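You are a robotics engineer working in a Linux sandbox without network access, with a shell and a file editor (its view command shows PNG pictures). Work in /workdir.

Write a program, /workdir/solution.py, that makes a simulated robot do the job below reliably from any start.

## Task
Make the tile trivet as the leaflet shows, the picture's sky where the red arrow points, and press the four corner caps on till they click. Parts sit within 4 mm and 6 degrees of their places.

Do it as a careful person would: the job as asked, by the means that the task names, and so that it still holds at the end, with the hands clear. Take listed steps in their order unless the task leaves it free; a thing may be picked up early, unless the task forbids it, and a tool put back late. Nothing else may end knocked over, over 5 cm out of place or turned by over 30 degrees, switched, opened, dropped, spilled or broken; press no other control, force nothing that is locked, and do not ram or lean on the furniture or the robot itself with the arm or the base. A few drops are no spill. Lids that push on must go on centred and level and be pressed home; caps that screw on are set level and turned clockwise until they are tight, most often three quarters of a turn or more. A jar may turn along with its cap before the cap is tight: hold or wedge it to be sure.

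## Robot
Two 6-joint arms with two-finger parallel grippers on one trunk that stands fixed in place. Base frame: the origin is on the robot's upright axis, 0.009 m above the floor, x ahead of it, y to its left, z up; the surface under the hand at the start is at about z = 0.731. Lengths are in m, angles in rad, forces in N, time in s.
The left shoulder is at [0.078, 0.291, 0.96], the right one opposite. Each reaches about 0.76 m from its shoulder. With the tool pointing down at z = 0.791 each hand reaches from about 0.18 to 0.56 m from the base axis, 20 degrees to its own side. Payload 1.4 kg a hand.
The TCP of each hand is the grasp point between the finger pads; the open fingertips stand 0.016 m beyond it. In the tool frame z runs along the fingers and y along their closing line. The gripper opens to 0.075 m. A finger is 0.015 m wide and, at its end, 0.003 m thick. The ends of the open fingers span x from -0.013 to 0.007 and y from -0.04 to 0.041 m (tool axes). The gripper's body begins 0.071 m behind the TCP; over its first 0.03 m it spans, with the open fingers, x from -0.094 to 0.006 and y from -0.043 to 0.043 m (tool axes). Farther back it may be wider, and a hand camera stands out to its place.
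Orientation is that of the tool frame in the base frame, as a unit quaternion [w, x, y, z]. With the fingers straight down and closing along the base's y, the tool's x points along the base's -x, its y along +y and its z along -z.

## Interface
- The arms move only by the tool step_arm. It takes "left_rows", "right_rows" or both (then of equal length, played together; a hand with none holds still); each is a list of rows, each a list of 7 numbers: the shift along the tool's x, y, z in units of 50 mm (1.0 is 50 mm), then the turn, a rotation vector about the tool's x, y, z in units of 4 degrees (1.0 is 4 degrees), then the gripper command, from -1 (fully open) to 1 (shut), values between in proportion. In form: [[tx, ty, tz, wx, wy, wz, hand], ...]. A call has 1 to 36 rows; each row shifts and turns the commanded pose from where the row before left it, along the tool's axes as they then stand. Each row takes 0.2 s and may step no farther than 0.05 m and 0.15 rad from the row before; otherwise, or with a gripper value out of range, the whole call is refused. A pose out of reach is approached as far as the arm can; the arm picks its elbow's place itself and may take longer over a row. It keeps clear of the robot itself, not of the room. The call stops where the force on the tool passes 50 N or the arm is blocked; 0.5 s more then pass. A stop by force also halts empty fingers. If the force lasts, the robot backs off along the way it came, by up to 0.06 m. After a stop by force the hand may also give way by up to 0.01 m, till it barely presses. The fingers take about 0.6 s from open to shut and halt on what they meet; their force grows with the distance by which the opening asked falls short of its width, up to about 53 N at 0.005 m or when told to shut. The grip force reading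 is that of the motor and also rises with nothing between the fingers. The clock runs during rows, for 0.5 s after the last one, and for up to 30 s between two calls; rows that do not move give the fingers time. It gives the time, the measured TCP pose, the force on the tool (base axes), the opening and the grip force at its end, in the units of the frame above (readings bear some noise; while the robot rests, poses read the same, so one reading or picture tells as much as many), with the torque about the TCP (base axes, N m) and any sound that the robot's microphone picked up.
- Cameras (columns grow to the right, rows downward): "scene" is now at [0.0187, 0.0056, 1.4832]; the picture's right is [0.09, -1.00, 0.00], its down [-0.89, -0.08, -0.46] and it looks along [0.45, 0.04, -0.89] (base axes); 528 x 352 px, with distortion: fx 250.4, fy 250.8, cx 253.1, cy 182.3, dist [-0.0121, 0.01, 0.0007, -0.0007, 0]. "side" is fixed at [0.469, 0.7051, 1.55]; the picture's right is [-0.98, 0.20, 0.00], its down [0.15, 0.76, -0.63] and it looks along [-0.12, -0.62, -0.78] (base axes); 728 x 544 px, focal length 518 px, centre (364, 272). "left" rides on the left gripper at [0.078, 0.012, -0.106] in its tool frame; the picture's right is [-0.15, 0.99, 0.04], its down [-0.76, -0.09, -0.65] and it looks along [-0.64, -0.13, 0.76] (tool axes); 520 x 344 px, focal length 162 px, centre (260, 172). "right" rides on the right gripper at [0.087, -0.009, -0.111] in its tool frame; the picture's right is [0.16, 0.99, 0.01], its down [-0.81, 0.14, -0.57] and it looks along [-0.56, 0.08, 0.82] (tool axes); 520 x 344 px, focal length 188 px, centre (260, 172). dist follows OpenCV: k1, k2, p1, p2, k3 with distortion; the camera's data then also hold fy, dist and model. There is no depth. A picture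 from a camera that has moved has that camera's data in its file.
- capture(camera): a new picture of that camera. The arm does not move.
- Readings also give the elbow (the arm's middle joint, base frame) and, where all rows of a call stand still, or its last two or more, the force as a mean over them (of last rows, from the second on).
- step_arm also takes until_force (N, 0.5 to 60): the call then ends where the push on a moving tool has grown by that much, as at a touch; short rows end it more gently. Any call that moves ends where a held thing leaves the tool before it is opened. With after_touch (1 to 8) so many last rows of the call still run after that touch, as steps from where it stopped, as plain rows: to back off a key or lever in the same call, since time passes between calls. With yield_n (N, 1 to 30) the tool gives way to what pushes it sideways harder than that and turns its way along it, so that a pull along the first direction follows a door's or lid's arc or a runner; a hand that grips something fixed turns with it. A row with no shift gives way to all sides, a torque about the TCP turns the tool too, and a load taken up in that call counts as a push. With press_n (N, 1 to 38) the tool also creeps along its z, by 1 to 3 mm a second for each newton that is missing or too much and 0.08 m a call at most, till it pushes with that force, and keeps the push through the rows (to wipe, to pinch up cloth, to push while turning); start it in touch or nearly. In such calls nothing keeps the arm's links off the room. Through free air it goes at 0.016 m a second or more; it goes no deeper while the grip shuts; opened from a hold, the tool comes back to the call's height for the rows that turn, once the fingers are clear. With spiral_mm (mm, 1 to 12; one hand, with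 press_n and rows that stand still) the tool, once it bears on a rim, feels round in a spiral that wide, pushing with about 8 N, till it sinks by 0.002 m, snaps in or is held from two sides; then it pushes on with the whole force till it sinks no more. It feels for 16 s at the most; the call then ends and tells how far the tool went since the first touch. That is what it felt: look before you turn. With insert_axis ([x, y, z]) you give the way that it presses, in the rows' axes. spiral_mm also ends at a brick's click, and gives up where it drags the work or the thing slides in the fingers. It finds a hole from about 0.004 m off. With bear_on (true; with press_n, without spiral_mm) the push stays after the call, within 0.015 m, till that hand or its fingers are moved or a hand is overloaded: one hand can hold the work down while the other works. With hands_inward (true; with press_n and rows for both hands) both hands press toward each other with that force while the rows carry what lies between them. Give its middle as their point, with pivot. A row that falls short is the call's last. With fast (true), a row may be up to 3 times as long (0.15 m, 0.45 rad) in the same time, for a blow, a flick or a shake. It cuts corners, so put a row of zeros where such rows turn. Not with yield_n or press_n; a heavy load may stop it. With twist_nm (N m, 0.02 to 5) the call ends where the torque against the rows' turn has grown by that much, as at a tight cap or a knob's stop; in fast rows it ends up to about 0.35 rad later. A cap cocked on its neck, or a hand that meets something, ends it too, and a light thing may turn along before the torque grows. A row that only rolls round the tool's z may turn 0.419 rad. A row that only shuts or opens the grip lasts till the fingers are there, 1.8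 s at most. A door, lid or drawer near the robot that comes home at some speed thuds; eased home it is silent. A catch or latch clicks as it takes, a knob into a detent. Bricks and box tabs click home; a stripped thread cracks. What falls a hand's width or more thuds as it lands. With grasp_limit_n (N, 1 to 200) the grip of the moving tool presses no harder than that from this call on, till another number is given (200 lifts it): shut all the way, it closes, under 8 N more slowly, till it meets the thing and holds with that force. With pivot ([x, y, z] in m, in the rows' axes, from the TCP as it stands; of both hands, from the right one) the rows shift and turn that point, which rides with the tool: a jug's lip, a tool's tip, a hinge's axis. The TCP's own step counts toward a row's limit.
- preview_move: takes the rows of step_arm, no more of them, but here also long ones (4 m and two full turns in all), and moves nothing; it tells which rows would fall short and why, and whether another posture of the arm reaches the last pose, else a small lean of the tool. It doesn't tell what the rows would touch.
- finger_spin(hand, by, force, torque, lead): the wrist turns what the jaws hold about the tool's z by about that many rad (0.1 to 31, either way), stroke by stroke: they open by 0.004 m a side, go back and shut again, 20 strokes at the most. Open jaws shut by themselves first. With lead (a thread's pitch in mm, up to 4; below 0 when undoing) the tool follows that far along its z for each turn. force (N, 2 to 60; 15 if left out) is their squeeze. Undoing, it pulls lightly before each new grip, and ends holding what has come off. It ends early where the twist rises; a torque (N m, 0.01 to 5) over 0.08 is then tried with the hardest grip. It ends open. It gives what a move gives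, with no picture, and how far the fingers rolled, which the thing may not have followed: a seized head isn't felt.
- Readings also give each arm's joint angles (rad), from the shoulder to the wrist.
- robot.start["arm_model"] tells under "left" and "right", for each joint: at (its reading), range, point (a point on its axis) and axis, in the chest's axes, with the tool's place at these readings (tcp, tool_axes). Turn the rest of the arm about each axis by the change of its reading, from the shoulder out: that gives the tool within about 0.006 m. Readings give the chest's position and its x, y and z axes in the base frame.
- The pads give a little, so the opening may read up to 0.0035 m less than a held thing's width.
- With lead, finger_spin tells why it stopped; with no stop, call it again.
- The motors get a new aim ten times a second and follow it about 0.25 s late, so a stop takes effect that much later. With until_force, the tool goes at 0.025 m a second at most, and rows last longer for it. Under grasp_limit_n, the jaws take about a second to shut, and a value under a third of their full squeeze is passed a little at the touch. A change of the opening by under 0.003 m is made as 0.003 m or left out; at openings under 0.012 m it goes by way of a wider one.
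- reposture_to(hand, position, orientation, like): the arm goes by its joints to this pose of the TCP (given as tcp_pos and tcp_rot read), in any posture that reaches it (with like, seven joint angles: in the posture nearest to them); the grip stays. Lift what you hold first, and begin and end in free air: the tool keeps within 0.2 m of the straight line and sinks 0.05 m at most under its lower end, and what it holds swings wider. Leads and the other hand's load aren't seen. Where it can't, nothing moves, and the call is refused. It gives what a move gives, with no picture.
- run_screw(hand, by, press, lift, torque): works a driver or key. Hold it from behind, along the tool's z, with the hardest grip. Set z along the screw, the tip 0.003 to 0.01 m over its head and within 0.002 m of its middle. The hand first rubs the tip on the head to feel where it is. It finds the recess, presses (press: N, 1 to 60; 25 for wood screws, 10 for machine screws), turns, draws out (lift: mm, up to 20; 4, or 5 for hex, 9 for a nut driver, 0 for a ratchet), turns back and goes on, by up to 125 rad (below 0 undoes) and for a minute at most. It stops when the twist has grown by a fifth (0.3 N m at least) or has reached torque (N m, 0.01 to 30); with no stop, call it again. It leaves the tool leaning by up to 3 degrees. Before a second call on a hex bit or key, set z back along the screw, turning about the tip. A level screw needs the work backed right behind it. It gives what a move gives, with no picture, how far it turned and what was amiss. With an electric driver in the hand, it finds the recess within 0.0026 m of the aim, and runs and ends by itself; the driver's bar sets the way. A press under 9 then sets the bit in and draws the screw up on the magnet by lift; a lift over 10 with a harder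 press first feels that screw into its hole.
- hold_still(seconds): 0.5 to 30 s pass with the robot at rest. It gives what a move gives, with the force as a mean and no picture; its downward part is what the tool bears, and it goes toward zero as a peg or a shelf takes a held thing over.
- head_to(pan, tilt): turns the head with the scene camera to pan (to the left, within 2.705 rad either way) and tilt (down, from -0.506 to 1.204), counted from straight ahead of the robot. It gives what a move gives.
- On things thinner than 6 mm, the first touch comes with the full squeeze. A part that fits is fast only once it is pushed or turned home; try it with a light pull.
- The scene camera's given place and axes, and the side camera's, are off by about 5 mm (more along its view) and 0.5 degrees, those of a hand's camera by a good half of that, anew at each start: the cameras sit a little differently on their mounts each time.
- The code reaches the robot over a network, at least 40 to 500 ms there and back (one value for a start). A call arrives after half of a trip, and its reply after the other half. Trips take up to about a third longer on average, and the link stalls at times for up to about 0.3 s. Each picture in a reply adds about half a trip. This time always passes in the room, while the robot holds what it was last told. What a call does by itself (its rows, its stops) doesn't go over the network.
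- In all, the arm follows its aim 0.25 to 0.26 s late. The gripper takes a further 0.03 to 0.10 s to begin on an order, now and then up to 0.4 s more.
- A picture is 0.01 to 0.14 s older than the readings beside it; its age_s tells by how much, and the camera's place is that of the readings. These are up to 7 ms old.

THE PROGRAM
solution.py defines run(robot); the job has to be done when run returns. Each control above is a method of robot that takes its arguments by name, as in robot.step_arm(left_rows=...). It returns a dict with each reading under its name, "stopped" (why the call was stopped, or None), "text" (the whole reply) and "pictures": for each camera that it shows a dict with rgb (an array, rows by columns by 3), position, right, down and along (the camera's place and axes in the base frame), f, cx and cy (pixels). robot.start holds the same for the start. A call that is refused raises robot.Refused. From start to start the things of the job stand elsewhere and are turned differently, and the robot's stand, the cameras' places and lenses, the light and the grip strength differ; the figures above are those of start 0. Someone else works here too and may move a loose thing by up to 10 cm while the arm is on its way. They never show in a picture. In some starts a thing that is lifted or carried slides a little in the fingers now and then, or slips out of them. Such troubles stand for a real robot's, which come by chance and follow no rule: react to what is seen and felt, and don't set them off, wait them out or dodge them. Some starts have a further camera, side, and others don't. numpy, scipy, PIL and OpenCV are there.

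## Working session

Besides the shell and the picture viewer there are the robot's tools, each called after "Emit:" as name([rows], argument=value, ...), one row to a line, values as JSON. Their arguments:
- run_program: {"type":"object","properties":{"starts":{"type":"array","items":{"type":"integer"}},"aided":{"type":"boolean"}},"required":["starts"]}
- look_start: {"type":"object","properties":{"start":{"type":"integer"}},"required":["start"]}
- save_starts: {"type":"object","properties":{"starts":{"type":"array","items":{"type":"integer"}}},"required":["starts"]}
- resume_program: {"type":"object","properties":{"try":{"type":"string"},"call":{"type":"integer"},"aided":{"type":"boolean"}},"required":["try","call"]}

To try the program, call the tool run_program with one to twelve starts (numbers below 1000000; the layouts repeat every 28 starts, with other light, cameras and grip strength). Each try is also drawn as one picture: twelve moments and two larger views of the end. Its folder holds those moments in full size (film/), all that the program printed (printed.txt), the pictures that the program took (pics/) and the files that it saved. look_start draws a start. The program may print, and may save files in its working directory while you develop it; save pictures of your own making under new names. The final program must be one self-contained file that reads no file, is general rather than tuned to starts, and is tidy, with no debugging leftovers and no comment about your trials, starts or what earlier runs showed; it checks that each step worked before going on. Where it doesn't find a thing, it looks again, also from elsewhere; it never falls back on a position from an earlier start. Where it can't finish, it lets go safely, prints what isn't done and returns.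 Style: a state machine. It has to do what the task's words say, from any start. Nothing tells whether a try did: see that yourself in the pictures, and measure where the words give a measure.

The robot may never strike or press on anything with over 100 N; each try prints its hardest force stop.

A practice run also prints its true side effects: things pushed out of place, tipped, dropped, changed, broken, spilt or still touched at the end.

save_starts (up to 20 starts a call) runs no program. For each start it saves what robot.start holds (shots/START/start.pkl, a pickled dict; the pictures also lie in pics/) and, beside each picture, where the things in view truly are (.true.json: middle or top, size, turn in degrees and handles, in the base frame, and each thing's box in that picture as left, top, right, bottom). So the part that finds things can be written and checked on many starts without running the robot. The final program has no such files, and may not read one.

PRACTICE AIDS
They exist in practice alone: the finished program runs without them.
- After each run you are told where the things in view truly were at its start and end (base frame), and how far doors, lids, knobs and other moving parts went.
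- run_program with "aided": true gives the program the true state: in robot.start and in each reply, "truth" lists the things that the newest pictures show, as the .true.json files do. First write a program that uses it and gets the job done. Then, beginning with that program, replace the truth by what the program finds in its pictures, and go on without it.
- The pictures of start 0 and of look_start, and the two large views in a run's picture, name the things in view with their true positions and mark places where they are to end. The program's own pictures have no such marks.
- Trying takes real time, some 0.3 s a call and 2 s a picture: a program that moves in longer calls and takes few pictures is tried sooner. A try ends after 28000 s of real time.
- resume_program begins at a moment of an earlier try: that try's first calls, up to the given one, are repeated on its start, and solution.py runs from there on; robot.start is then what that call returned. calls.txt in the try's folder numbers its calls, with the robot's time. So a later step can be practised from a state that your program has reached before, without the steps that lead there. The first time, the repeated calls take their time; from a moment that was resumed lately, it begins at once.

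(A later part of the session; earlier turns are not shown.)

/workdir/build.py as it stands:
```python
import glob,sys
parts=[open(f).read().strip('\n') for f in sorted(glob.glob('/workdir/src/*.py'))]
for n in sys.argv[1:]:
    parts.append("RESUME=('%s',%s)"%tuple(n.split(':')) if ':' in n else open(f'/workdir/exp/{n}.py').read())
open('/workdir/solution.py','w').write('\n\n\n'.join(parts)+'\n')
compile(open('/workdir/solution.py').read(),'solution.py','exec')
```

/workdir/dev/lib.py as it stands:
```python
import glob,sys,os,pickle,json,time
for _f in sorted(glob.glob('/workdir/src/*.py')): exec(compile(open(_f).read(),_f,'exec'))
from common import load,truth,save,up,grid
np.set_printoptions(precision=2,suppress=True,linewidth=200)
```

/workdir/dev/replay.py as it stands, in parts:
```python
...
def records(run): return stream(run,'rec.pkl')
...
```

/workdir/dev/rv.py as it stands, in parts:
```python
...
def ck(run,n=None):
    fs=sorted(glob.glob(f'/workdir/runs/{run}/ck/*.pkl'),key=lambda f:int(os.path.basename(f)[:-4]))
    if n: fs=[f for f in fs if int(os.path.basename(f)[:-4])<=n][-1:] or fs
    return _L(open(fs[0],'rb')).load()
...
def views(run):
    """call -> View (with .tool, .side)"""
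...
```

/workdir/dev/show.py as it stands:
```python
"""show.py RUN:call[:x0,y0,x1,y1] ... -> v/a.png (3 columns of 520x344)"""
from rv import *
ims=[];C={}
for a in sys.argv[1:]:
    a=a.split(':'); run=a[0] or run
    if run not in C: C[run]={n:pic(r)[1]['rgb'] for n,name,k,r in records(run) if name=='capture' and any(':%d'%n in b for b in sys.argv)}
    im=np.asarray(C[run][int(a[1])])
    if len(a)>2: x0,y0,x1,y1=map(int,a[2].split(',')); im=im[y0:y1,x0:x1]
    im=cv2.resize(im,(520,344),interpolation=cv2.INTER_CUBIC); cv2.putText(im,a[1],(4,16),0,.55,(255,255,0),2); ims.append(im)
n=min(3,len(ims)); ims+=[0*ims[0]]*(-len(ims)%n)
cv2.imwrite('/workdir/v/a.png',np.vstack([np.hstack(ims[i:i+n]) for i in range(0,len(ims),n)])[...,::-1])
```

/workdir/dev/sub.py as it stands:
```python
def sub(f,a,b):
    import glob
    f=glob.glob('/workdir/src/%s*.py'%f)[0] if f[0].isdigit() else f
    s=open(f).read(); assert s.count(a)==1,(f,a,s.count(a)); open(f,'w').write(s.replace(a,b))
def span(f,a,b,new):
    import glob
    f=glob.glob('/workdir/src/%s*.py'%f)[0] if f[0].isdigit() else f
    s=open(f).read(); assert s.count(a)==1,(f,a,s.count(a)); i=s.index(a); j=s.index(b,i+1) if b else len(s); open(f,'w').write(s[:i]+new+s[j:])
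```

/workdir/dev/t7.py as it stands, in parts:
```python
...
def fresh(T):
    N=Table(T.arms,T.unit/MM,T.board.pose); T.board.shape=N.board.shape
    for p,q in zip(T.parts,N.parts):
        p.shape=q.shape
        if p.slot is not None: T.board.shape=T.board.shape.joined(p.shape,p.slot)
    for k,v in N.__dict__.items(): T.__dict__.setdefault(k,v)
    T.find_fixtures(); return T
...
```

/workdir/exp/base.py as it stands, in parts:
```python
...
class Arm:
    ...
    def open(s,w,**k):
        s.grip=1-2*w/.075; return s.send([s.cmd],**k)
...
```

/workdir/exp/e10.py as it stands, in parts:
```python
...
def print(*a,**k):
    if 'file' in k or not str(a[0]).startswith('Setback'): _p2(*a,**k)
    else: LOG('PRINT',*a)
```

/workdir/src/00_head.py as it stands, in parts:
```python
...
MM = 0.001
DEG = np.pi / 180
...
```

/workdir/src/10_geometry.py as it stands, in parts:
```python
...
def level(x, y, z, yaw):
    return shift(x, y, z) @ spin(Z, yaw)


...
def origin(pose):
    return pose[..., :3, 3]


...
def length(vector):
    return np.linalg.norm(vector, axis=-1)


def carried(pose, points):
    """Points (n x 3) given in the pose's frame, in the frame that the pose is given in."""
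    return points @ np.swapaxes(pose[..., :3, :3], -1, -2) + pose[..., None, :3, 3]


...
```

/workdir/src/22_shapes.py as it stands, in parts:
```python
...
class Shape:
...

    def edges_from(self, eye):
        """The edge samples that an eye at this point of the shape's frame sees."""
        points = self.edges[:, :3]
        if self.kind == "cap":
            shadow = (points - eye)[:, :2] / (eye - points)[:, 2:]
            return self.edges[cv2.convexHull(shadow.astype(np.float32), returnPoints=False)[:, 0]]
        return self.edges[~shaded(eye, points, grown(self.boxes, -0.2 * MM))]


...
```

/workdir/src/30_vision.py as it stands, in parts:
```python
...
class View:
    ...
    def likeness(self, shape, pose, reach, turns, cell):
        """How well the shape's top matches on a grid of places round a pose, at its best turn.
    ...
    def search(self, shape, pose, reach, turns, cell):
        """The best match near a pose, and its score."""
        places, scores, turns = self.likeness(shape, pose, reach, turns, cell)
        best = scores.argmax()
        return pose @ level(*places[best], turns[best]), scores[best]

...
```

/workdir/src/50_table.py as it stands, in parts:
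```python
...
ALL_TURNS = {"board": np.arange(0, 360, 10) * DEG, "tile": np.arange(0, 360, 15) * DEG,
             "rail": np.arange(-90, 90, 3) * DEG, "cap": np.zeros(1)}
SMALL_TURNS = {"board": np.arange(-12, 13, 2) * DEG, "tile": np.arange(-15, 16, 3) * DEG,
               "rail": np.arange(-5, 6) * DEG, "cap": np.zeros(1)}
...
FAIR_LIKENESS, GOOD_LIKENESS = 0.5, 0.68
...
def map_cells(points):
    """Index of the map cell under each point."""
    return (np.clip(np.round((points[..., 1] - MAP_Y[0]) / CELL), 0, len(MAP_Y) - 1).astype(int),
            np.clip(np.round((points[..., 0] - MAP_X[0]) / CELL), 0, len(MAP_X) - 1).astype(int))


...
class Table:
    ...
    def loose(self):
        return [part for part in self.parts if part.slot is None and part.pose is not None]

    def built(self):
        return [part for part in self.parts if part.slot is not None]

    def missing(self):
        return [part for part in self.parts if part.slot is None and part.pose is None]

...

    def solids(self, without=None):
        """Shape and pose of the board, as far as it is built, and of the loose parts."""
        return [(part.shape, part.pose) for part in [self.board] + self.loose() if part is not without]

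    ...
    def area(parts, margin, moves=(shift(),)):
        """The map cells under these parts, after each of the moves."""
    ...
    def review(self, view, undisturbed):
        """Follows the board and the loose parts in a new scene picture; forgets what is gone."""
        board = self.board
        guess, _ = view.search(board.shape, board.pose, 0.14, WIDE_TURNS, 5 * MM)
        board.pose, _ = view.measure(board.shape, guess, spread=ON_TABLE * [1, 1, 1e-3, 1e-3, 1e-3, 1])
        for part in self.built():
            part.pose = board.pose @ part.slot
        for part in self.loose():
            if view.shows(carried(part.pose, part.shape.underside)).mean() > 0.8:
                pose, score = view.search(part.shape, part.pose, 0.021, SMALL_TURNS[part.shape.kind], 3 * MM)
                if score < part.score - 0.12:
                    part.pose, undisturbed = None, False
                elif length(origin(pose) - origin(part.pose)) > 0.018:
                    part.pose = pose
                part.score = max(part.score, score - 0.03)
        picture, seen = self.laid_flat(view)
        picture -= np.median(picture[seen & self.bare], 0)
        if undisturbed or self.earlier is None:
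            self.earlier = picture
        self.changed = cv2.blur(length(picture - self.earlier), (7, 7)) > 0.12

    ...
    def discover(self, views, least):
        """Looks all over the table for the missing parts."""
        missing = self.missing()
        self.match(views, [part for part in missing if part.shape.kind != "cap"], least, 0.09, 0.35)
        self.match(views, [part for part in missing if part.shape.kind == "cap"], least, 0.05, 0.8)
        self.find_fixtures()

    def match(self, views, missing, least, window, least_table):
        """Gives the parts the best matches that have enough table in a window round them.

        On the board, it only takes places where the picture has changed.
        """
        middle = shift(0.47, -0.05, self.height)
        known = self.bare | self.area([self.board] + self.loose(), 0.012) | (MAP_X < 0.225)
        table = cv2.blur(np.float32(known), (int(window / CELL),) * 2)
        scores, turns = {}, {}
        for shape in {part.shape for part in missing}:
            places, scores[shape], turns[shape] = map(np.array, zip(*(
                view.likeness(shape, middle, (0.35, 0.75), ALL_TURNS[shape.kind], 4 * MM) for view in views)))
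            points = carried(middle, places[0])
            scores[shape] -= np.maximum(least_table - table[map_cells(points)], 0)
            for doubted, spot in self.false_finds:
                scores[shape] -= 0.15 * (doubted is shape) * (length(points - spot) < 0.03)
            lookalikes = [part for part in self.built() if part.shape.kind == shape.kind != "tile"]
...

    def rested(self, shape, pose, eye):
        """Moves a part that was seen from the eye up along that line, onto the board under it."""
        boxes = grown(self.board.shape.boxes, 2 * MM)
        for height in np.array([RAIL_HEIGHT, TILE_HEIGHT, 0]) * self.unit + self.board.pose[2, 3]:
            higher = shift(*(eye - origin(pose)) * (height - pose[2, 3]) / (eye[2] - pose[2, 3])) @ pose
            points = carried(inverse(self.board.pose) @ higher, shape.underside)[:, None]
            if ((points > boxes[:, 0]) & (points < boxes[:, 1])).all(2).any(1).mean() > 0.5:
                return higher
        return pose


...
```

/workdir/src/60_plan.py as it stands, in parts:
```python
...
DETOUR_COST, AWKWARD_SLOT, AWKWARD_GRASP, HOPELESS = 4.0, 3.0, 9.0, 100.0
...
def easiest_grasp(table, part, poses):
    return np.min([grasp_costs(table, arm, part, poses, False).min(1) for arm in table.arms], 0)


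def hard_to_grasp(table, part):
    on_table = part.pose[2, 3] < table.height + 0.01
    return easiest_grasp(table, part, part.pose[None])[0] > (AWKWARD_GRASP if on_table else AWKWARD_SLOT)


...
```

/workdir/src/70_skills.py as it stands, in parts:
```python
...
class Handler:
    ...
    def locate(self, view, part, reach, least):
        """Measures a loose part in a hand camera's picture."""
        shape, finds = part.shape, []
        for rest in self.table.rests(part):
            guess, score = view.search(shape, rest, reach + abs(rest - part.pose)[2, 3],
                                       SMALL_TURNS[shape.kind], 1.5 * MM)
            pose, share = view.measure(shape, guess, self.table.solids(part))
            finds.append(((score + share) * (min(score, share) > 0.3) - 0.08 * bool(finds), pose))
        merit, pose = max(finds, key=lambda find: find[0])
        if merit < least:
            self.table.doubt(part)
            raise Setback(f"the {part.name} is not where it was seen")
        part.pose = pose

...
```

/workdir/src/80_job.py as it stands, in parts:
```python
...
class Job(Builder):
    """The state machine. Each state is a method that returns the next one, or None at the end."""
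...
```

View /workdir/v/b.png

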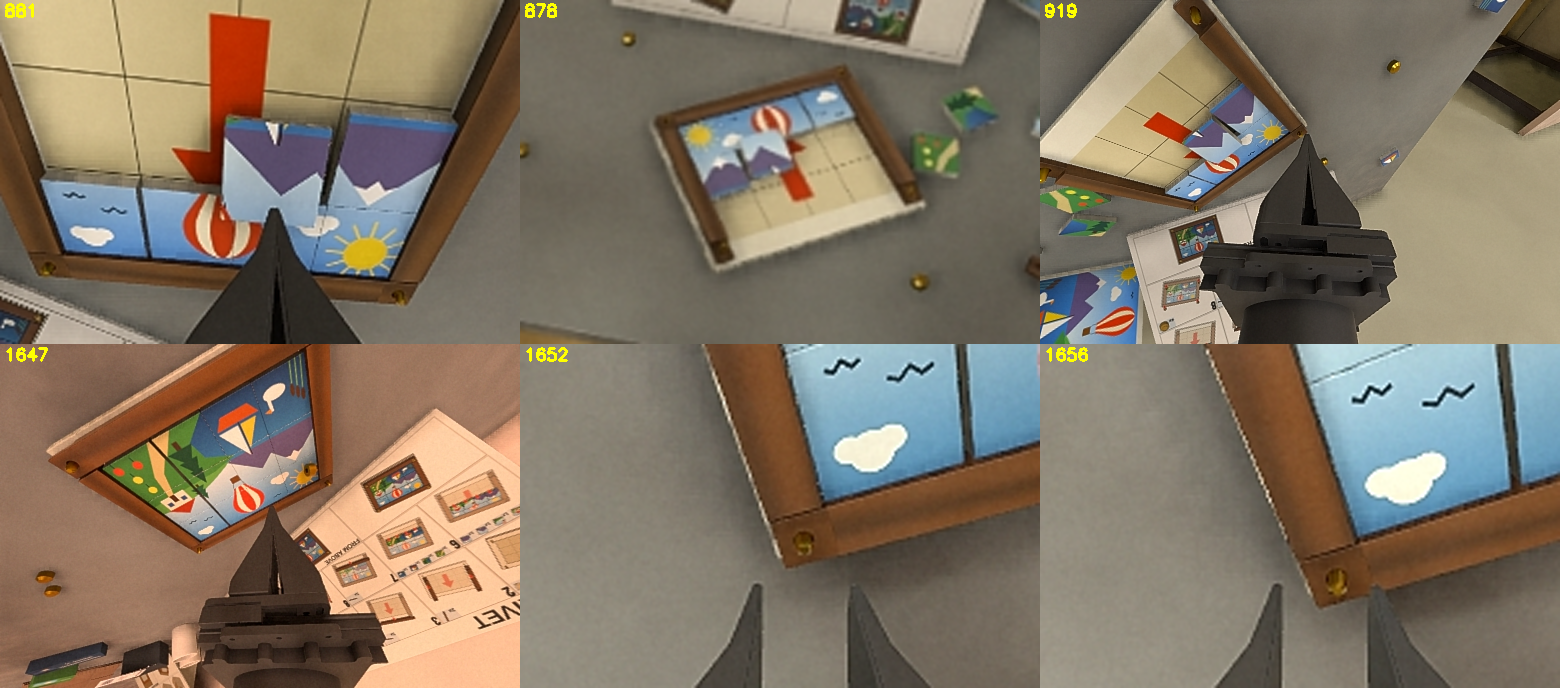

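```bash
cd /workdir/dev && cat > p3.py <<'EOF'
from sub import sub,span
sub('22','''    def edges_from(self, eye):''','''    def trimmed(self):
        """The shape as it looks on top of other things: for a tile, without the table round it."""
        piece = copy.copy(self)
        if self.kind == "tile":
            piece.look, piece.middle = self.look[6:-6, 6:-6], self.middle - 6
        return piece

    def edges_from(self, eye):''')
sub('50','''    def solids(self, without=None):''','''    def on_table(self, part):
        return part.pose[2, 3] < self.height + 4 * MM

    def look_of(self, part):
        return part.shape if self.on_table(part) else part.shape.trimmed()

    def solids(self, without=None):''')
sub('50','''                pose, score = view.search(part.shape, part.pose, 0.021, SMALL_TURNS[part.shape.kind], 3 * MM)
''','''                pose, score = view.search(self.look_of(part), part.pose, 0.021, SMALL_TURNS[part.shape.kind], 3 * MM)
''')
sub('60','''    on_table = part.pose[2, 3] < table.height + 0.01
    return easiest_grasp(table, part, part.pose[None])[0] > (AWKWARD_GRASP if on_table else AWKWARD_SLOT)''',
'''    limit = AWKWARD_GRASP if table.on_table(part) else AWKWARD_SLOT
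    return easiest_grasp(table, part, part.pose[None])[0] > limit''')
sub('70','view.search(shape, rest, reach','view.search(self.table.look_of(part), rest, reach')
span('50','        scores, turns = {}, {}','    def rested(','''        board = self.area([self.board], 6 * MM)
        ways, scores, turns = {}, {}, {}
        for shape in {part.shape for part in missing}:
            looks = [shape] + [shape.trimmed()] * bool((board & self.changed).any())
            ways[shape] = [(view, look) for look in looks for view in views]
            places, scores[shape], turns[shape] = map(np.array, zip(*(
                view.likeness(look, middle, (0.35, 0.75), ALL_TURNS[shape.kind], 4 * MM) for view, look in ways[shape])))
            points = carried(middle, places[0])
            cells = map_cells(points)
            scores[shape][len(views):] *= board[cells]
            scores[shape] -= np.maximum(least_table - table[cells], 0)
            for doubted, spot in self.false_finds:
                scores[shape] -= 0.15 * (doubted is shape) * (length(points - spot) < 0.03)
            lookalikes = [part for part in self.built() if part.shape.kind == shape.kind == "rail"]
            scores[shape] -= (self.area(lookalikes, 6 * MM) | board & ~(self.changed & (shape.kind != "cap")))[cells]
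        while missing:
            vacant = ~self.area(self.loose(), 6 * MM)[cells]
            part = max(missing, key=lambda other: (scores[other.shape] * vacant).max())
            missing.remove(part)
            shape = part.shape
            which, best = np.unravel_index((scores[shape] * vacant).argmax(), scores[shape].shape)
            view, look = ways[shape][which]
            guess = self.rested(shape, level(*points[best], turns[shape][which, best]), origin(view.pose))
            pose, score = view.search(look, guess, 0.004, SMALL_TURNS[shape.kind], 3 * MM)
            if min(score, scores[shape][which, best] + 0.1) > least:
                part.pose, part.score = pose, score if view is views[0] else FAIR_LIKENESS

''')
EOF
python p3.py; cat > t11.py <<'EOF'
from t7 import *
import re
for run in '025_start13','025_start18':
    V=views(run); L=open(f'/workdir/runs/{run}/log.txt').read().split('\n')
    for l in L:
        m=re.match(r'(\d+) +DROP (tile . of row .)',l)
        if not m: continue
        n=int(m[1]); c=min(k for k in V if k>n and V[k].side=='scene'); hs=[k for k in V if k>c][:2]
        J=ck(run,c); T=fresh(J['table']); H=Job.__new__(Job); H.__dict__.update(J); p=[p for p in T.parts if p.name==m[2]][0]
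        old=p.pose; p.pose=None; T.discover([V[c]],GOOD_LIKENESS)
        if p.pose is None: print(c,'none'); continue
        print(c,p.name[5]+p.name[-1],'%.2f'%p.score,np.round(origin(p.pose-old)/MM),end=' ')
        for h,r in zip(hs,(.025,.01)):
            try: H.locate(V[h],p,r,1.1); q=p.pose; print('| z%d'%((q[2,3]-T.height)/MM),np.round(q[2,:2]/DEG),'%.2f'%V[h].search(T.look_of(p),q,.002,[0],1.5*MM)[1],end=' ')
            except Setback as e: print(e); break
        print()
EOF
python t11.py
```

```text
334 11 0.86 [0. 0. 0.] | z14 [ 0. -0.] 0.95 | z14 [ 0. -0.] 0.92 
560 41 0.76 [2. 2. 0.] | z14 [0. 0.] 0.82 | z14 [0. 0.] 0.48 
717 12 0.88 [0. 0. 0.] | z14 [-0. -0.] 0.88 | z14 [-0. -0.] 0.78 
878 22 0.88 [-1. -1.  0.] | z23 [-11.  13.] 0.83 | z13 [0. 0.] 0.69 
355 11 0.90 [1. 1. 0.] | z15 [-0.  0.] 0.89 | z16 [-0.  0.] 0.44 
468 21 0.92 [ 0. -4.  0.] | z15 [-0. -0.] 0.92 | z15 [ 0. -0.] 0.78 
653 41 0.81 [-2. -3.  0.] | z15 [-0.  0.] 0.90 | z15 [ 0. -0.] 0.90 
768 12 0.83 [ 1. -0.  0.] | z16 [0. 0.] 0.84 | z16 [-0.  0.] 0.76 
893 22 0.84 [ 0. -3.  0.] | z15 [ 0. -0.] 0.86 | z15 [-0. -0.] 0.83 
993 32 0.87 [-2.  1.  0.] | z21 [-13.  -1.] 0.88 | z21 [-13.  -0.] 0.87 
1092 42 0.91 [0. 0. 0.] | z15 [ 0. -0.] 0.93 | z15 [-0.  0.] 0.74 
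1244 23 0.87 [0. 0. 0.] | z15 [-0.  0.] 0.91 | z14 [ 0. -0.] 0.90 
1344 33 0.91 [ 1. -1.  0.] | z1 [ 0. -0.] 0.86 | z0 [-0.  0.] 0.81 
1446 43 0.80 [ 1. -1.  0.] | z15 [0. 0.] 0.82 | z14 [0. 0.] 0.77 
```

```bash
cd /workdir && python build.py rec
```

```text
(no output)
```

Emit:
run_program(starts=[40,43,51,53,55,57])

```text
start 40: the program ran to its end; ended at 4694 s after 3097 calls; force stops 0; side effects: none; picture: runs/026_start40/film.png
truly, at the start (base frame, m): trivet board middle [0.509, -0.063, 0.761], turned 166.0 degrees; short rail middle [0.398, 0.225, 0.75], turned -82.0 degrees; long rail middle [0.266, -0.059, 0.75], turned -90.0 degrees; short rail middle [0.365, -0.415, 0.75], turned -77.0 degrees; long rail middle [0.357, -0.051, 0.75], turned -101.0 degrees; sun tile middle [0.487, -0.275, 0.748], turned 5.0 degrees; cloud tile middle [0.427, -0.378, 0.748], turned 134.0 degrees; balloon tile middle [0.681, 0.274, 0.748], turned 113.0 degrees; birds tile middle [0.549, 0.108, 0.748], turned 92.0 degrees; peak tile middle [0.324, -0.564, 0.748], turned 87.0 degrees; ridge tile middle [0.573, 0.215, 0.748], turned 13.0 degrees; basket tile middle [0.516, -0.414, 0.748], turned 53.0 degrees; house tile middle [0.495, 0.193, 0.748], turned -97.0 degrees; swan tile middle [0.556, -0.317, 0.748], turned -106.0 degrees; boat tile middle [0.653, 0.148, 0.748], turned -1.0 degrees; fir tile middle [0.279, -0.369, 0.748], turned -180.0 degrees
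truly, at the end (base frame, m): trivet board middle [0.417, -0.059, 0.761], turned -167.0 degrees; short rail middle [0.314, -0.082, 0.764], turned -77.0 degrees; long rail middle [0.435, -0.139, 0.764], turned -167.0 degrees; short rail middle [0.52, -0.035, 0.764], turned -77.0 degrees; long rail middle [0.4, 0.021, 0.764], turned -167.0 degrees; sun tile middle [0.498, -0.09, 0.762], turned -167.0 degrees; cloud tile middle [0.453, -0.101, 0.762], turned -167.0 degrees; balloon tile middle [0.407, -0.111, 0.762], turned -167.0 degrees; birds tile middle [0.358, -0.122, 0.762], turned -167.0 degrees; peak tile middle [0.488, -0.044, 0.762], turned -167.0 degrees; ridge tile middle [0.442, -0.055, 0.762], turned -167.0 degrees; basket tile middle [0.396, -0.065, 0.762], turned -167.0 degrees; house tile middle [0.348, -0.076, 0.762], turned -167.0 degrees; swan tile middle [0.478, 0.002, 0.762], turned -167.0 degrees; boat tile middle [0.432, -0.009, 0.762], turned -167.0 degrees; fir tile middle [0.386, -0.019, 0.762], turned -167.0 degrees
Setback: the cap has shifted in the fingers
Setback: the cap has shifted in the fingers
Setback: the cap does not click
Setback: the cap does not click
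Setback: the cap does not go onto its peg
Setback: the cap does not go onto its peg
Setback: the cap does not go onto its peg
Setback: the cap does not go onto its peg
Setback: the cap does not go onto its peg
Setback: the cap does not go onto its peg
Setback: the cap does not go onto its peg
Setback: the cap does not go onto its peg
Setback: the cap does not go onto its peg
Setback: the cap does not go onto its peg
Not done: cap, cap

start 43: the program ran to its end; ended at 1731 s after 1189 calls; force stops 0; side effects: none; picture: runs/026_start43/film.png
truly, at the start (base frame, m): trivet board middle [0.407, -0.103, 0.762], turned -104.0 degrees; short rail middle [0.206, -0.053, 0.75], turned 75.0 degrees; long rail middle [0.317, 0.242, 0.75], turned 86.0 degrees; short rail middle [0.265, -0.014, 0.75], turned -100.0 degrees; long rail middle [0.429, -0.62, 0.75], turned 49.0 degrees; sun tile middle [0.517, 0.069, 0.748], turned 79.0 degrees; cloud tile middle [0.428, 0.25, 0.748], turned -122.0 degrees; balloon tile middle [0.544, -0.175, 0.748], turned 67.0 degrees; birds tile middle [0.446, 0.16, 0.748], turned -118.0 degrees; peak tile middle [0.18, -0.285, 0.748], turned 75.0 degrees; ridge tile middle [0.323, -0.506, 0.748], turned -96.0 degrees; basket tile middle [0.439, -0.386, 0.748], turned -132.0 degrees; house tile middle [0.302, -0.372, 0.748], turned -147.0 degrees; swan tile middle [0.425, 0.078, 0.748], turned -43.0 degrees; boat tile middle [0.62, 0.145, 0.748], turned 178.0 degrees; fir tile middle [0.491, -0.301, 0.748], turned 60.0 degrees
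truly, at the end (base frame, m): trivet board middle [0.409, -0.103, 0.762], turned -104.0 degrees; short rail middle [0.381, -0.213, 0.765], turned -14.0 degrees; long rail middle [0.324, -0.081, 0.765], turned -104.0 degrees; short rail middle [0.438, 0.007, 0.765], turned -14.0 degrees; long rail middle [0.495, -0.125, 0.765], turned -104.0 degrees; sun tile middle [0.479, -0.041, 0.763], turned -104.0 degrees; cloud tile middle [0.467, -0.09, 0.763], turned -104.0 degrees; balloon tile middle [0.454, -0.139, 0.763], turned -104.0 degrees; birds tile middle [0.441, -0.191, 0.763], turned -104.0 degrees; peak tile middle [0.43, -0.028, 0.763], turned -104.0 degrees; ridge tile middle [0.418, -0.077, 0.763], turned -104.0 degrees; basket tile middle [0.405, -0.126, 0.763], turned -104.0 degrees; house tile middle [0.392, -0.179, 0.763], turned -104.0 degrees; swan tile middle [0.381, -0.016, 0.763], turned -104.0 degrees; boat tile middle [0.368, -0.065, 0.763], turned -104.0 degrees; fir tile middle [0.356, -0.114, 0.763], turned -104.0 degrees
Setback: something is in the hand's way

start 51: the program ran to its end; ended at 2174 s after 1367 calls; force stops 0; side effects: none; picture: runs/026_start51/film.png
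truly, at the start (base frame, m): trivet board middle [0.561, 0.066, 0.765], turned -91.0 degrees; short rail middle [0.416, 0.119, 0.754], turned -82.0 degrees; long rail middle [0.342, 0.048, 0.754], turned -77.0 degrees; short rail middle [0.453, -0.29, 0.754], turned -72.0 degrees; long rail middle [0.425, 0.345, 0.754], turned -73.0 degrees; sun tile middle [0.591, 0.263, 0.752], turned -97.0 degrees; cloud tile middle [0.439, -0.103, 0.752], turned -50.0 degrees; balloon tile middle [0.358, -0.119, 0.752], turned 106.0 degrees; birds tile middle [0.569, -0.217, 0.752], turned -117.0 degrees; peak tile middle [0.585, 0.364, 0.752], turned 108.0 degrees; ridge tile middle [0.658, -0.156, 0.752], turned -116.0 degrees; basket tile middle [0.502, 0.465, 0.752], turned -154.0 degrees; house tile middle [0.693, -0.304, 0.752], turned 14.0 degrees; swan tile middle [0.565, -0.44, 0.752], turned 80.0 degrees; boat tile middle [0.349, 0.255, 0.752], turned 171.0 degrees; fir tile middle [0.489, 0.364, 0.752], turned 20.0 degrees
truly, at the end (base frame, m): trivet board middle [0.451, 0.123, 0.765], turned -92.0 degrees; short rail middle [0.456, 0.231, 0.768], turned -2.0 degrees; long rail middle [0.535, 0.12, 0.768], turned -92.0 degrees; short rail middle [0.447, 0.016, 0.768], turned -2.0 degrees; long rail middle [0.368, 0.127, 0.768], turned 88.0 degrees; sun tile middle [0.504, 0.195, 0.766], turned -92.0 degrees; cloud tile middle [0.502, 0.147, 0.766], turned -92.0 degrees; balloon tile middle [0.5, 0.099, 0.766], turned -92.0 degrees; birds tile middle [0.498, 0.048, 0.766], turned -92.0 degrees; peak tile middle [0.456, 0.197, 0.766], turned -92.0 degrees; ridge tile middle [0.454, 0.149, 0.766], turned -92.0 degrees; basket tile middle [0.452, 0.101, 0.766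], turned -92.0 degrees; house tile middle [0.45, 0.051, 0.766], turned -93.0 degrees; swan tile middle [0.408, 0.199, 0.766], turned -92.0 degrees; boat tile middle [0.406, 0.151, 0.766], turned -92.0 degrees; fir tile middle [0.404, 0.103, 0.766], turned -92.0 degrees
Setback: the board was moved
Setback: the cap is not where it was seen

start 53: the program ran to its end; ended at 2601 s after 1797 calls; force stops 0; side effects: none; picture: runs/026_start53/film.png
truly, at the start (base frame, m): trivet board middle [0.434, 0.04, 0.758], turned 96.0 degrees; short rail middle [0.312, -0.022, 0.747], turned -87.0 degrees; long rail middle [0.252, 0.095, 0.747], turned -83.0 degrees; short rail middle [0.314, 0.259, 0.747], turned -96.0 degrees; long rail middle [0.399, -0.292, 0.747], turned -84.0 degrees; sun tile middle [0.474, -0.297, 0.745], turned 159.0 degrees; cloud tile middle [0.404, 0.219, 0.745], turned -109.0 degrees; balloon tile middle [0.342, -0.374, 0.745], turned 176.0 degrees; birds tile middle [0.56, -0.456, 0.745], turned -4.0 degrees; peak tile middle [0.612, -0.347, 0.745], turned -58.0 degrees; ridge tile middle [0.588, -0.066, 0.745], turned 88.0 degrees; basket tile middle [0.439, 0.428, 0.745], turned -27.0 degrees; house tile middle [0.38, 0.317, 0.745], turned 166.0 degrees; swan tile middle [0.576, 0.029, 0.745], turned -165.0 degrees; boat tile middle [0.244, 0.264, 0.745], turned 47.0 degrees; fir tile middle [0.545, 0.447, 0.745], turned -13.0 degrees
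truly, at the end (base frame, m): trivet board middle [0.433, 0.04, 0.758], turned 96.0 degrees; short rail middle [0.445, -0.067, 0.761], turned -174.0 degrees; long rail middle [0.35, 0.031, 0.761], turned -84.0 degrees; short rail middle [0.422, 0.147, 0.761], turned 6.0 degrees; long rail middle [0.399, -0.292, 0.747], turned -84.0 degrees; sun tile middle [0.392, -0.039, 0.759], turned 96.0 degrees; cloud tile middle [0.387, 0.009, 0.759], turned 96.0 degrees; balloon tile middle [0.382, 0.057, 0.759], turned 96.0 degrees; birds tile middle [0.376, 0.107, 0.759], turned 96.0 degrees; peak tile middle [0.44, -0.034, 0.759], turned 96.0 degrees; ridge tile middle [0.434, 0.014, 0.759], turned 96.0 degrees; basket tile middle [0.429, 0.062, 0.759], turned 96.0 degrees; house tile middle [0.424, 0.112, 0.759], turned 96.0 degrees; swan tile middle [0.488, -0.029, 0.759], turned 96.0 degrees; boat tile middle [0.482, 0.019, 0.759], turned 96.0 degrees; fir tile middle [0.477, 0.067, 0.759], turned 96.0 degrees
Setback: the short rail is not where it was seen
Setback: stopped in row 5 (left hand): the held thing left the tool; the commanded pose is now the measured one
Setback: the hand does not get over the long rail
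Setback: the tile 4 of row 1 does not come to rest over its place
Setback: stopped in row 3 (left hand): the held thing left the tool; the commanded pose is now the measured one
Setback: the tile 4 of row 3 does not come to rest over its place
Setback: the tile 4 of row 3 does not come to rest over its place
Setback: the tile 4 of row 3 does not come to rest over its place
Setback: the tile 4 of row 3 does not come to rest over its place
Setback: the tile 4 of row 3 does not come to rest over its place
Setback: the tile 4 of row 3 does not come to rest over its place
Setback: the tile 4 of row 3 does not come to rest over its place
Setback: the tile 4 of row 3 does not come to rest over its place
Setback: the tile 4 of row 3 does not come to rest over its place
Setback: the tile 4 of row 3 does not come to rest over its place
Setback: the tile 4 of row 3 does not come to rest over its place
Setback: the tile 4 of row 3 does not come to rest over its place
Not done: tile 4 of row 3, long rail, cap, cap, cap, cap

start 55: the program ran to its end; ended at 1863 s after 1389 calls; force stops 0; side effects: none; picture: runs/026_start55/film.png
truly, at the start (base frame, m): trivet board middle [0.528, -0.031, 0.749], turned -79.0 degrees; short rail middle [0.36, 0.192, 0.738], turned -79.0 degrees; long rail middle [0.314, -0.075, 0.738], turned -86.0 degrees; short rail middle [0.504, -0.34, 0.738], turned -109.0 degrees; long rail middle [0.381, -0.089, 0.738], turned -78.0 degrees; sun tile middle [0.558, -0.201, 0.736], turned -134.0 degrees; cloud tile middle [0.545, -0.482, 0.736], turned 158.0 degrees; balloon tile middle [0.442, 0.164, 0.736], turned -162.0 degrees; birds tile middle [0.708, -0.374, 0.736], turned -100.0 degrees; peak tile middle [0.333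, 0.365, 0.736], turned -140.0 degrees; ridge tile middle [0.261, 0.141, 0.736], turned -166.0 degrees; basket tile middle [0.532, 0.323, 0.736], turned 166.0 degrees; house tile middle [0.54, 0.203, 0.736], turned 100.0 degrees; swan tile middle [0.41, -0.387, 0.736], turned -155.0 degrees; boat tile middle [0.651, -0.213, 0.736], turned 97.0 degrees; fir tile middle [0.554, 0.426, 0.736], turned -177.0 degrees
truly, at the end (base frame, m): trivet board middle [0.429, -0.024, 0.749], turned -51.0 degrees; short rail middle [0.361, 0.062, 0.752], turned 39.0 degrees; long rail middle [0.362, -0.076, 0.752], turned -51.0 degrees; short rail middle [0.498, -0.108, 0.752], turned -141.0 degrees; long rail middle [0.495, 0.03, 0.752], turned -51.0 degrees; sun tile middle [0.421, 0.066, 0.75], turned -51.0 degrees; cloud tile middle [0.452, 0.028, 0.75], turned -51.0 degrees; balloon tile middle [0.482, -0.01, 0.75], turned -51.0 degrees; birds tile middle [0.514, -0.05, 0.75], turned -51.0 degrees; peak tile middle [0.383, 0.036, 0.75], turned -51.0 degrees; ridge tile middle [0.414, -0.002, 0.75], turned -51.0 degrees; basket tile middle [0.444, -0.041, 0.75], turned -51.0 degrees; house tile middle [0.476, -0.081, 0.75], turned -51.0 degrees; swan tile middle [0.345, 0.005, 0.75], turned -51.0 degrees; boat tile middle [0.376, -0.033, 0.75], turned -51.0 degrees; fir tile middle [0.406, -0.071, 0.75], turned -51.0 degrees
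Setback: the fingers missed the cap
Setback: the fingers missed the cap

start 57: the program ran to its end; ended at 1726 s after 1287 calls; force stops 0; side effects: none; picture: runs/026_start57/film.png
truly, at the start (base frame, m): trivet board middle [0.496, 0.086, 0.751], turned -78.0 degrees; short rail middle [0.269, 0.34, 0.74], turned -67.0 degrees; long rail middle [0.282, 0.027, 0.74], turned -74.0 degrees; short rail middle [0.33, -0.24, 0.74], turned -85.0 degrees; long rail middle [0.334, 0.066, 0.74], turned -78.0 degrees; sun tile middle [0.636, 0.458, 0.738], turned -35.0 degrees; cloud tile middle [0.6, -0.375, 0.738], turned 142.0 degrees; balloon tile middle [0.498, 0.404, 0.738], turned 80.0 degrees; birds tile middle [0.675, -0.302, 0.738], turned 26.0 degrees; peak tile middle [0.479, -0.17, 0.738], turned -162.0 degrees; ridge tile middle [0.667, -0.156, 0.738], turned 101.0 degrees; basket tile middle [0.546, 0.513, 0.738], turned 122.0 degrees; house tile middle [0.408, 0.248, 0.738], turned -17.0 degrees; swan tile middle [0.586, -0.157, 0.738], turned 44.0 degrees; boat tile middle [0.348, 0.424, 0.738], turned -1.0 degrees; fir tile middle [0.564, 0.364, 0.738], turned 13.0 degrees
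truly, at the end (base frame, m): trivet board middle [0.439, 0.056, 0.751], turned -100.0 degrees; short rail middle [0.458, 0.164, 0.754], turned -10.0 degrees; long rail middle [0.355, 0.071, 0.754], turned -100.0 degrees; short rail middle [0.42, -0.052, 0.754], turned -10.0 degrees; long rail middle [0.522, 0.041, 0.754], turned 80.0 degrees; sun tile middle [0.501, 0.121, 0.752], turned -100.0 degrees; cloud tile middle [0.493, 0.073, 0.752], turned -100.0 degrees; balloon tile middle [0.484, 0.025, 0.752], turned -100.0 degrees; birds tile middle [0.476, -0.026, 0.752], turned -100.0 degrees; peak tile middle [0.453, 0.13, 0.752], turned -100.0 degrees; ridge tile middle [0.445, 0.082, 0.752], turned -100.0 degrees; basket tile middle [0.437, 0.034, 0.752], turned -100.0 degrees; house tile middle [0.428, -0.016, 0.752], turned -100.0 degrees; swan tile middle [0.405, 0.138, 0.752], turned -100.0 degrees; boat tile middle [0.396, 0.09, 0.752], turned -100.0 degrees; fir tile middle [0.389, 0.042, 0.752], turned -100.0 degrees
Setback: the short rail is not where it was seen
Setback: stopped in row 5 (left hand): the held thing left the tool; the commanded pose is now the measured one
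Setback: stopped in row 5 (left hand): the held thing left the tool; the commanded pose is now the measured one
Setback: stopped in row 14 (left hand): the held thing left the tool; the commanded pose is now the measured one
```

```bash
cd /workdir; for r in runs/026*; do echo $r $(grep -c "heard: snap" $r/log.txt); done; ./lg 026_start53 0 99999 'PRINT' | cut -c1-60 | head -7; n=$(./lg 026_start53 0 99999 'row 3 does not come' | head -1 | cut -d' ' -f1); ./lg 026_start53 $((n-42)) $n | grep -v -E 'offset|search' | cut -c1-110 | head -60
```

```text
runs/026_start40 2
runs/026_start43 4
runs/026_start51 4
runs/026_start53 0
runs/026_start55 4
runs/026_start57 4
115 PRINT Setback: the short rail is not where it was seen
201 PRINT Setback: stopped in row 5 (left hand): the held th
219 PRINT Setback: the hand does not get over the long rail
518 PRINT Setback: the tile 4 of row 1 does not come to rest
729 PRINT Setback: stopped in row 3 (left hand): the held th
1101 PRINT Setback: the tile 4 of row 3 does not come to res
1165 PRINT Setback: the tile 4 of row 3 does not come to res
1059 go [0 -0.2 0.1] left [-0.4 -2.2 -2.6] [-0.1 1.1 0]
1060 fit board [0 0 0 0 0 0] 0.77
1060 STATE plan tile 4 of row 3 t=1594 real=1522
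1060 STATE build tile 4 of row 3 t=1594 real=1522
1060 STATE move 0.54 left tile 4 of row 3 [561.7 297.4] 60 -> [467.7 114.9] 96 tilt 10.0
1060 pick
1060 travel left [563 299.5 808.7] [-0.1 0.9 1.2 0.9 0.2 -1.9]
1062 go [1.4 0.8 2.5] left [-0.1 0.1 1.3] [-0.1 0.1 -0.4]
1063 fit tile [1.1 0.2 1.4 0 0 -0.1] 0.89
1064 go [1.9 1.9 -27.3] left [-0.9 1.7 -4.2] [0.3 -0.2 -0.2]
1065 fit tile [0.9 -0.1 1.3 0 0 -0.3] 0.86
1066 go [-1.1 1.1 -19.4] left [0 0.4 0.2] [0 -0.1 0.1]
1067 grip 0.0 47.0 [0 -0.1 0.1]
1068 go [0 0 20] left [3.8 -1.4 7.3] [-1 0.4 -0.1]
1069 fit tile [-0.2 -0.4 0.1 0 0.2 -0.1] 1.0
1069 travel left [466.7 117.7 813.7] [-0.5 1.1 0.9 1.3 0.2 -0.9]
1071 go [-2 2.3 -4.3] left [1 1.3 2.9] [0.2 0 -0.1]
1071 lay_tile
1071 align
1072 fit tile [-0.3 -0.1 0.2 0 -0.2 -0.2] 0.97
1072 fit board [0.3 0 1 0.1 0.2 -0.3] 0.72
1072 fit board [-0.1 -0.5 1 0.1 0.2 0.2] 0.72
1073 go [56.6 5 -13.7] left [12.5 -9.5 -0.6] [0.1 -0.2 0.2]
1074 go [12.5 -9.5 -0.6] left [13 -8 1.8] [-0.3 0 0.1]
1075 fit tile [-0.4 -0.6 0.1 0 0.2 -0.1] 1.0
1075 fit board [0.2 -0.5 0.5 0 0.1 0.1] 0.76
1075 fit board [0.2 0.5 0.5 0 0.1 0.1] 0.77
1076 go [13.2 -9.5 1.8] left [13.1 -5.3 0.8] [-0.3 -0.3 -0.4]
1077 go [13.1 -5.3 0.8] left [14 -5.9 1.6] [-0.1 -0.2 -0.1]
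1078 fit tile [-0.4 -0.4 0 0 0 -0.1] 0.97
1078 fit board [0 -0.5 1 -0.1 0.1 0.1] 0.79
1079 go [14.9 -6 2] left [13.7 -9.4 2.5] [-0.5 -0.2 0.2]
1080 go [13.7 -9.4 2.5] left [12.8 -8.2 -2.9] [0 0.1 0.3]
1081 fit tile [-0.3 0 0.2 0 -0.2 0] 1.0
1081 fit board [0 -1 0.8 0 0.1 0] 0.8
1082 go [11.3 -7.7 -3.2] left [13.7 -6.3 4.5] [-0.2 -0.4 -0.1]
1083 go [13.7 -6.3 4.5] left [12.1 -4.3 -3.2] [0 0.1 -0.1]
1084 fit tile [-0.1 -0.2 0.2 0 -0.1 0] 1.0
1084 fit board [0.3 -0.5 0.8 0 0.1 0.1] 0.77
1084 fit board [-0.2 0.4 0.8 0 0.1 -0.3] 0.74
1085 go [12.4 -2.4 -3.3] left [14.3 -6.7 3.5] [-0.4 -0.4 -0.5]
1086 go [14.3 -6.7 3.5] left [13.1 -8.6 3.7] [-0.5 -0.1 0.4]
1087 fit tile [0.3 -0.5 -0.1 0 0.5 -0.1] 1.0
1087 fit board [0 0.1 0.7 0 0.1 -0.1] 0.74
1087 fit board [0 -0.4 0.7 0 0.1 -0.1] 0.74
1088 go [13.8 -10.7 3.4] left [11.8 -8.1 -1.5] [0 -0.1 0.1]
1089 go [11.8 -8.1 -1.5] left [14.9 -6.6 2.7] [-0.2 -0.4 -0.2]
1090 fit tile [-0.5 0.1 0.3 0 -0.3 -0.1] 0.94
1090 fit board [-0.2 0.1 1.1 0 0.2 -0.5] 0.76
1090 fit board [-0.2 -0.4 1.1 0 0.2 -0.5] 0.76
1091 go [14.6 -6.3 2.8] left [14.3 -6.2 3.4] [-0.3 -0.1 -0.1]
1092 go [14.3 -6.2 3.4] left [14.3 -7.2 0.1] [-0.3 0 0]
1093 fit tile [0.1 -0.1 -0.1 0 0.4 0] 1.0
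1093 fit board [0.1 -0.3 1.2 -0.1 0.1 -0.2] 0.79
1094 go [15.1 -8.2 0.4] left [13.5 -7.6 0.4] [-0.1 -0.1 0]
1095 go [13.5 -7.6 0.4] left [13.8 -7.1 2.4] [-0.6 -0.2 -0.1]
1096 fit tile [-0.2 -0.5 0.3 0 -0.3 0] 1.0
1096 fit board [0 -0.6 0.9 0 0.1 -0.1] 0.79
1097 go [12.5 -6.7 1.9] left [11.9 -8 1.9] [0 -0.2 0.1]
1098 go [11.9 -8 1.9] left [11 -5.2 -1.8] [0 0.3 -0.2]
```

```bash
cd /workdir && n=$(./lg 026_start40 0 99999 'STATE build cap' | head -1 | cut -d' ' -f1); ./lg 026_start40 $n 2000 'STATE +move |PRINT|!!|FOUND' | cut -c1-100
```

```text
1027 STATE move 0.0 right cap [370 -206] 0 -> [526.2 -116.5] -168 tilt -0.0
1041 PRINT Setback: the cap has shifted in the fingers
1053 STATE move 0.22 right cap [238 -234] 0 -> [526.6 -116.2] -168 tilt -0.0
1100 !! None ['heard: snap']
1106 STATE move 0.29 right cap [558.8 -156.5] -180 -> [320.9 -160.9] -28 tilt -0.0
1123 PRINT Setback: the cap has shifted in the fingers
1134 STATE move 0.0 right cap [259.2 -160.4] 0 -> [321.5 -161.1] -168 tilt -0.0
1163 !! None ['heard: snap']
1169 STATE move 0.0 left cap [454 122] 0 -> [286.7 -2.1] -167 tilt -0.0
1237 PRINT Setback: the cap does not click
1243 STATE move 4.17 left cap [320 -53.4] -169 -> [240 -60] 180 tilt -0.0
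1264 STATE move 0.0 left cap [239.7 -61.3] 180 -> [286.2 -2.5] 93 tilt -0.0
1321 PRINT Setback: the cap does not click
1326 STATE move 4.17 left cap [320.2 -52.6] 89 -> [240 -60] 90 tilt -0.0
1347 STATE move 0.0 left cap [240.1 -60.2] 90 -> [286.5 -2.3] -7 tilt -0.0
1509 PRINT Setback: the cap does not go onto its peg
1520 STATE move 0.0 left cap [301 58.7] 90 -> [286.6 -2] -148 tilt -0.0
1691 PRINT Setback: the cap does not go onto its peg
1702 STATE move 0.0 left cap [280 60.4] 1 -> [285.6 -2.5] -167 tilt -0.0
1869 PRINT Setback: the cap does not go onto its peg
1880 STATE move 0.0 left cap [278.8 59.4] -1 -> [286.9 -2.2] -168 tilt -0.0
```

```bash
cd /workdir && ./lg 026_start40 1036 1041 | cut -c1-100; ./lg 026_start40 1178 1237 'fit cap|press|grip|fingers_to|fit board' | cut -c1-110 | head -48; ./lg 026_start40 1180 1250 'fit cap' | cut -d' ' -f1 | uniq | tr '\n' ' '
```

```text
1036 grip 0.0 14.6 [-0.7 0.1 -0.6]
1037 go [0 0 20] left [0.8 0.2 1] [-0.1 0.1 0.3]
1038 fit cap [0.1 -0.1 0 0 0 0] 0.5
1038 travel right [526.4 -118.8 827.2] [0.3 1 1 1.2 0 -1.8]
1040 go [-0.1 -0.9 0.7] left [-0.3 -0.3 -0.3] [-0.3 -0.3 0.1]
1040 press_cap
1040 peck
1040 align
1041 fit cap [-0.8 0 0 0 0 0] 0.36
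1041 PRINT Setback: the cap has shifted in the fingers
1041 STATE recover cap t=1674 real=1526
1178 fit cap [0.4 -0.7 0 0 0 0] 0.72
1180 press_cap
1181 fit cap [0 -0.1 0 0 0 0] 0.78
1181 fit board [-0.2 0 0.7 0.3 0.1 0] 0.98
1183 fit cap [-0.2 -0.1 0 0 0 0] 0.96
1183 fit board [0.3 0.6 0.2 0.2 0.1 -0.4] 0.97
1189 press 4 [-0.4 0.3 -1.3] [0.2 0.3 0.1] [-1.1 0 6.9] 14.6 False
1190 press 0 [1 -0.2 0.9] [-0.2 0.3 0.1] [0.8 0.6 3.9] 14.6 False
1196 press 4 [-0.7 0.3 -0.6] [-0.1 -0.1 0] [-0.2 0.3 5.1] 14.6 False
1197 press 10 [-1.2 0.7 -1.5] [0.4 -0.4 -0.3] [-0.8 0.6 12.2] 14.6 False
1198 press 15 [-0.8 -0.1 -0.9] [0 -0.2 0.1] [-0.4 0 17] 14.6 False
1199 press 20 [-0.6 0.7 -0.6] [0.1 0 0] [-0.2 -1.1 19.5] 14.6 False
1200 press 25 [0 0 0] [0 0 0] [0.2 -0.8 20] 14.6 False
1201 press 30 [0 0 0] [0 0 0] [-0.2 -0.7 19.9] 14.6 False
1202 press 35 [0 0 0] [0 0 0] [-0.6 -0.4 19.7] 14.6 False
1203 press 40 [0 0 0] [0 0 0] [0.4 -1.5 18.9] 14.6 False
1204 press 45 [0 0 0] [0 0 0] [0.7 -1.5 18.5] 14.6 False
1205 press 0 [31.3 -48.7 80] [-14.5 10.6 2.8] [-0.2 -0.2 -1] 14.6 False
1206 grip 20.6 20.5 [0.9 -2.6 1.3]
1207 fingers_to
1210 fit board [-0.5 0.3 0.5 0.3 0.1 -0.1] 0.98
1213 press 10 [-19.9 22.1 -26.2] [5.4 -3.9 -0.4] [0 -0.1 0.1] 0.0 False
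1214 press 15 [-1.6 0.7 -8.7] [0.3 -0.3 0] [0.2 0.9 -0.3] 0.0 False
1215 press 20 [-5 3.7 -8.7] [1.2 -1.1 0.2] [0.2 -1.3 2.2] 0.0 False
1216 press 25 [-0.2 -0.6 -0.6] [-0.1 -0.1 0.1] [-0.7 -1.2 7.3] 0.0 False
1217 press 30 [-0.3 0 -0.5] [0 -0.1 0] [-0.8 -0.6 9.7] 0.0 False
1218 press 35 [0 0 0] [0 0 0] [-0.7 -0.2 10] 0.0 False
1219 press 40 [0 0 0] [0 0 0] [-1.2 -1.2 10.8] 0.0 False
1220 press 45 [0 0 0] [0 0 0] [-1.3 -0.6 9.2] 0.0 False
1221 press 0 [35.1 -45.1 75.3] [-10.8 10 1.4] [0.2 -0.2 -0.5] 0.0 False
1222 fingers_to
1225 fit board [0.4 -0.6 0.2 0 0.1 0.5] 0.95
1228 press 10 [-20.3 23.1 -27.2] [5.7 -3.9 -0.2] [-0.1 1.6 0.7] 0.0 False
1229 press 15 [0 -2.9 -7.1] [-0.5 -0.4 0.2] [-0.5 0.4 0.1] 0.0 False
1230 press 20 [-5.2 7.3 -9.3] [1.7 -1.2 0] [-0.3 1.6 2.9] 0.0 False
1231 press 25 [0.1 -0.4 -0.5] [-0.1 0 -0.1] [-1.7 -0.1 5.8] 0.0 False
1232 press 30 [-0.6 -0.4 -0.8] [-0.1 -0.2 0.1] [0.1 0.8 11.6] 0.0 False
1233 press 35 [0 0.2 -0.2] [0.1 0 0.1] [-1.4 -0.8 13] 0.0 False
1234 press 40 [0 0 0] [0 0 0] [0 -0.5 13] 0.0 False
1235 press 45 [0 0 0] [0 0 0] [-0.9 -0.6 13.3] 0.0 False
1236 press 0 [33.8 -39.9 67.3] [-9.8 8.9 0.8] [-0.5 0.3 -0.9] 0.0 False
1181 1183 1246 1248 
```

```bash
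cd /workdir && ./lg 026_start40 1178 1180 travel;  ./lg 026_start40 1206 1213 | cut -c1-110; cd dev; python - <<'EOF'
from rv import *
for n,name,k,r in records('026_start40'):
    if n in (1198,1199,1200,1204,1213,1218):
        t=[l for l in r['text'].split('\n') if not l.startswith(('right','chest','head','left_tcp','left_w','left_g','left_c','left_e','time'))]
        print(n,len(k['left_rows']),t)
EOF
python show.py 026_start40:1041:190,90,330,183 :1183 :1210 && cp ../v/a.png ../v/b.png
```

```text
1178 travel left [286.1 -3.9 827] [-1.1 0.5 1.8 0.8 0 -1.9]
1206 grip 20.6 20.5 [0.9 -2.6 1.3]
1207 go [0 0 25] left [0.2 0.3 -3.5] [0.2 -0.2 0]
1207 fingers_to
1207 travel left [288.1 -2.7 826.2] [-1 0.5 1.8 0.8 0 -1.9]
1209 go [-0.2 0.7 -1.6] left [0.3 0 1] [0 0.1 0.1]
1210 fit board [-0.5 0.3 0.5 0.3 0.1 -0.1] 0.98
1211 go [-0.5 -0.1 -7.1] left [-1.4 0.3 -1.4] [0 0 0.3]
1212 go [-1.4 0.3 -15.4] left [0.8 -0.6 0.4] [0 -0.1 -0.4]
1213 press 10 [-19.9 22.1 -26.2] [5.4 -3.9 -0.4] [0 -0.1 0.1] 0.0 False
1198 4 ['left_joint angles: [1.054, 0.555, 0.0, 1.888, 0.642, 1.55, -1.885]', "left joints allow a turn about the tool's z of: [0.175, -4.014]"]
1199 4 ['left_joint angles: [1.056, 0.557, 0.0, 1.888, 0.644, 1.552, -1.883]', "left hand out of reach, approached as far as the arm can: row 2 (row 2: the arm would meet the robot's body; short by 0.004 m and 0.017 rad)", "left joints allow a turn about the tool's z of: [0.175, 0.0]"]
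1200 4 ['left_joint angles: [1.056, 0.557, 0.0, 1.887, 0.644, 1.552, -1.883]', "left hand out of reach, approached as far as the arm can: row 1 (row 1: the arm would meet the robot's body; short by 0.007 m and 0.017 rad)", "left joints allow a turn about the tool's z of: [0.175, 0.0]"]
1204 4 ['left_joint angles: [1.056, 0.557, 0.0, 1.887, 0.644, 1.552, -1.883]', "left hand out of reach, approached as far as the arm can: row 1 (row 1: the arm would meet the robot's body; short by 0.006 m and 0.017 rad)", "left joints allow a turn about the tool's z of: [0.175, 0.0]"]
1213 7 ['left_joint angles: [1.058, 0.569, 0.0, 1.92, 0.696, 1.529, -1.89]', "left joints allow a turn about the tool's z of: [0.0, -4.014]"]
1218 4 ['left_joint angles: [1.058, 0.616, 0.0, 1.932, 0.67, 1.506, -1.895]', "left hand out of reach, approached as far as the arm can: row 1 (row 1: the arm would meet the robot's body; short by 0.004 m and 0.017 rad)", "left joints allow a turn about the tool's z of: [0.0, -4.014]"]
```

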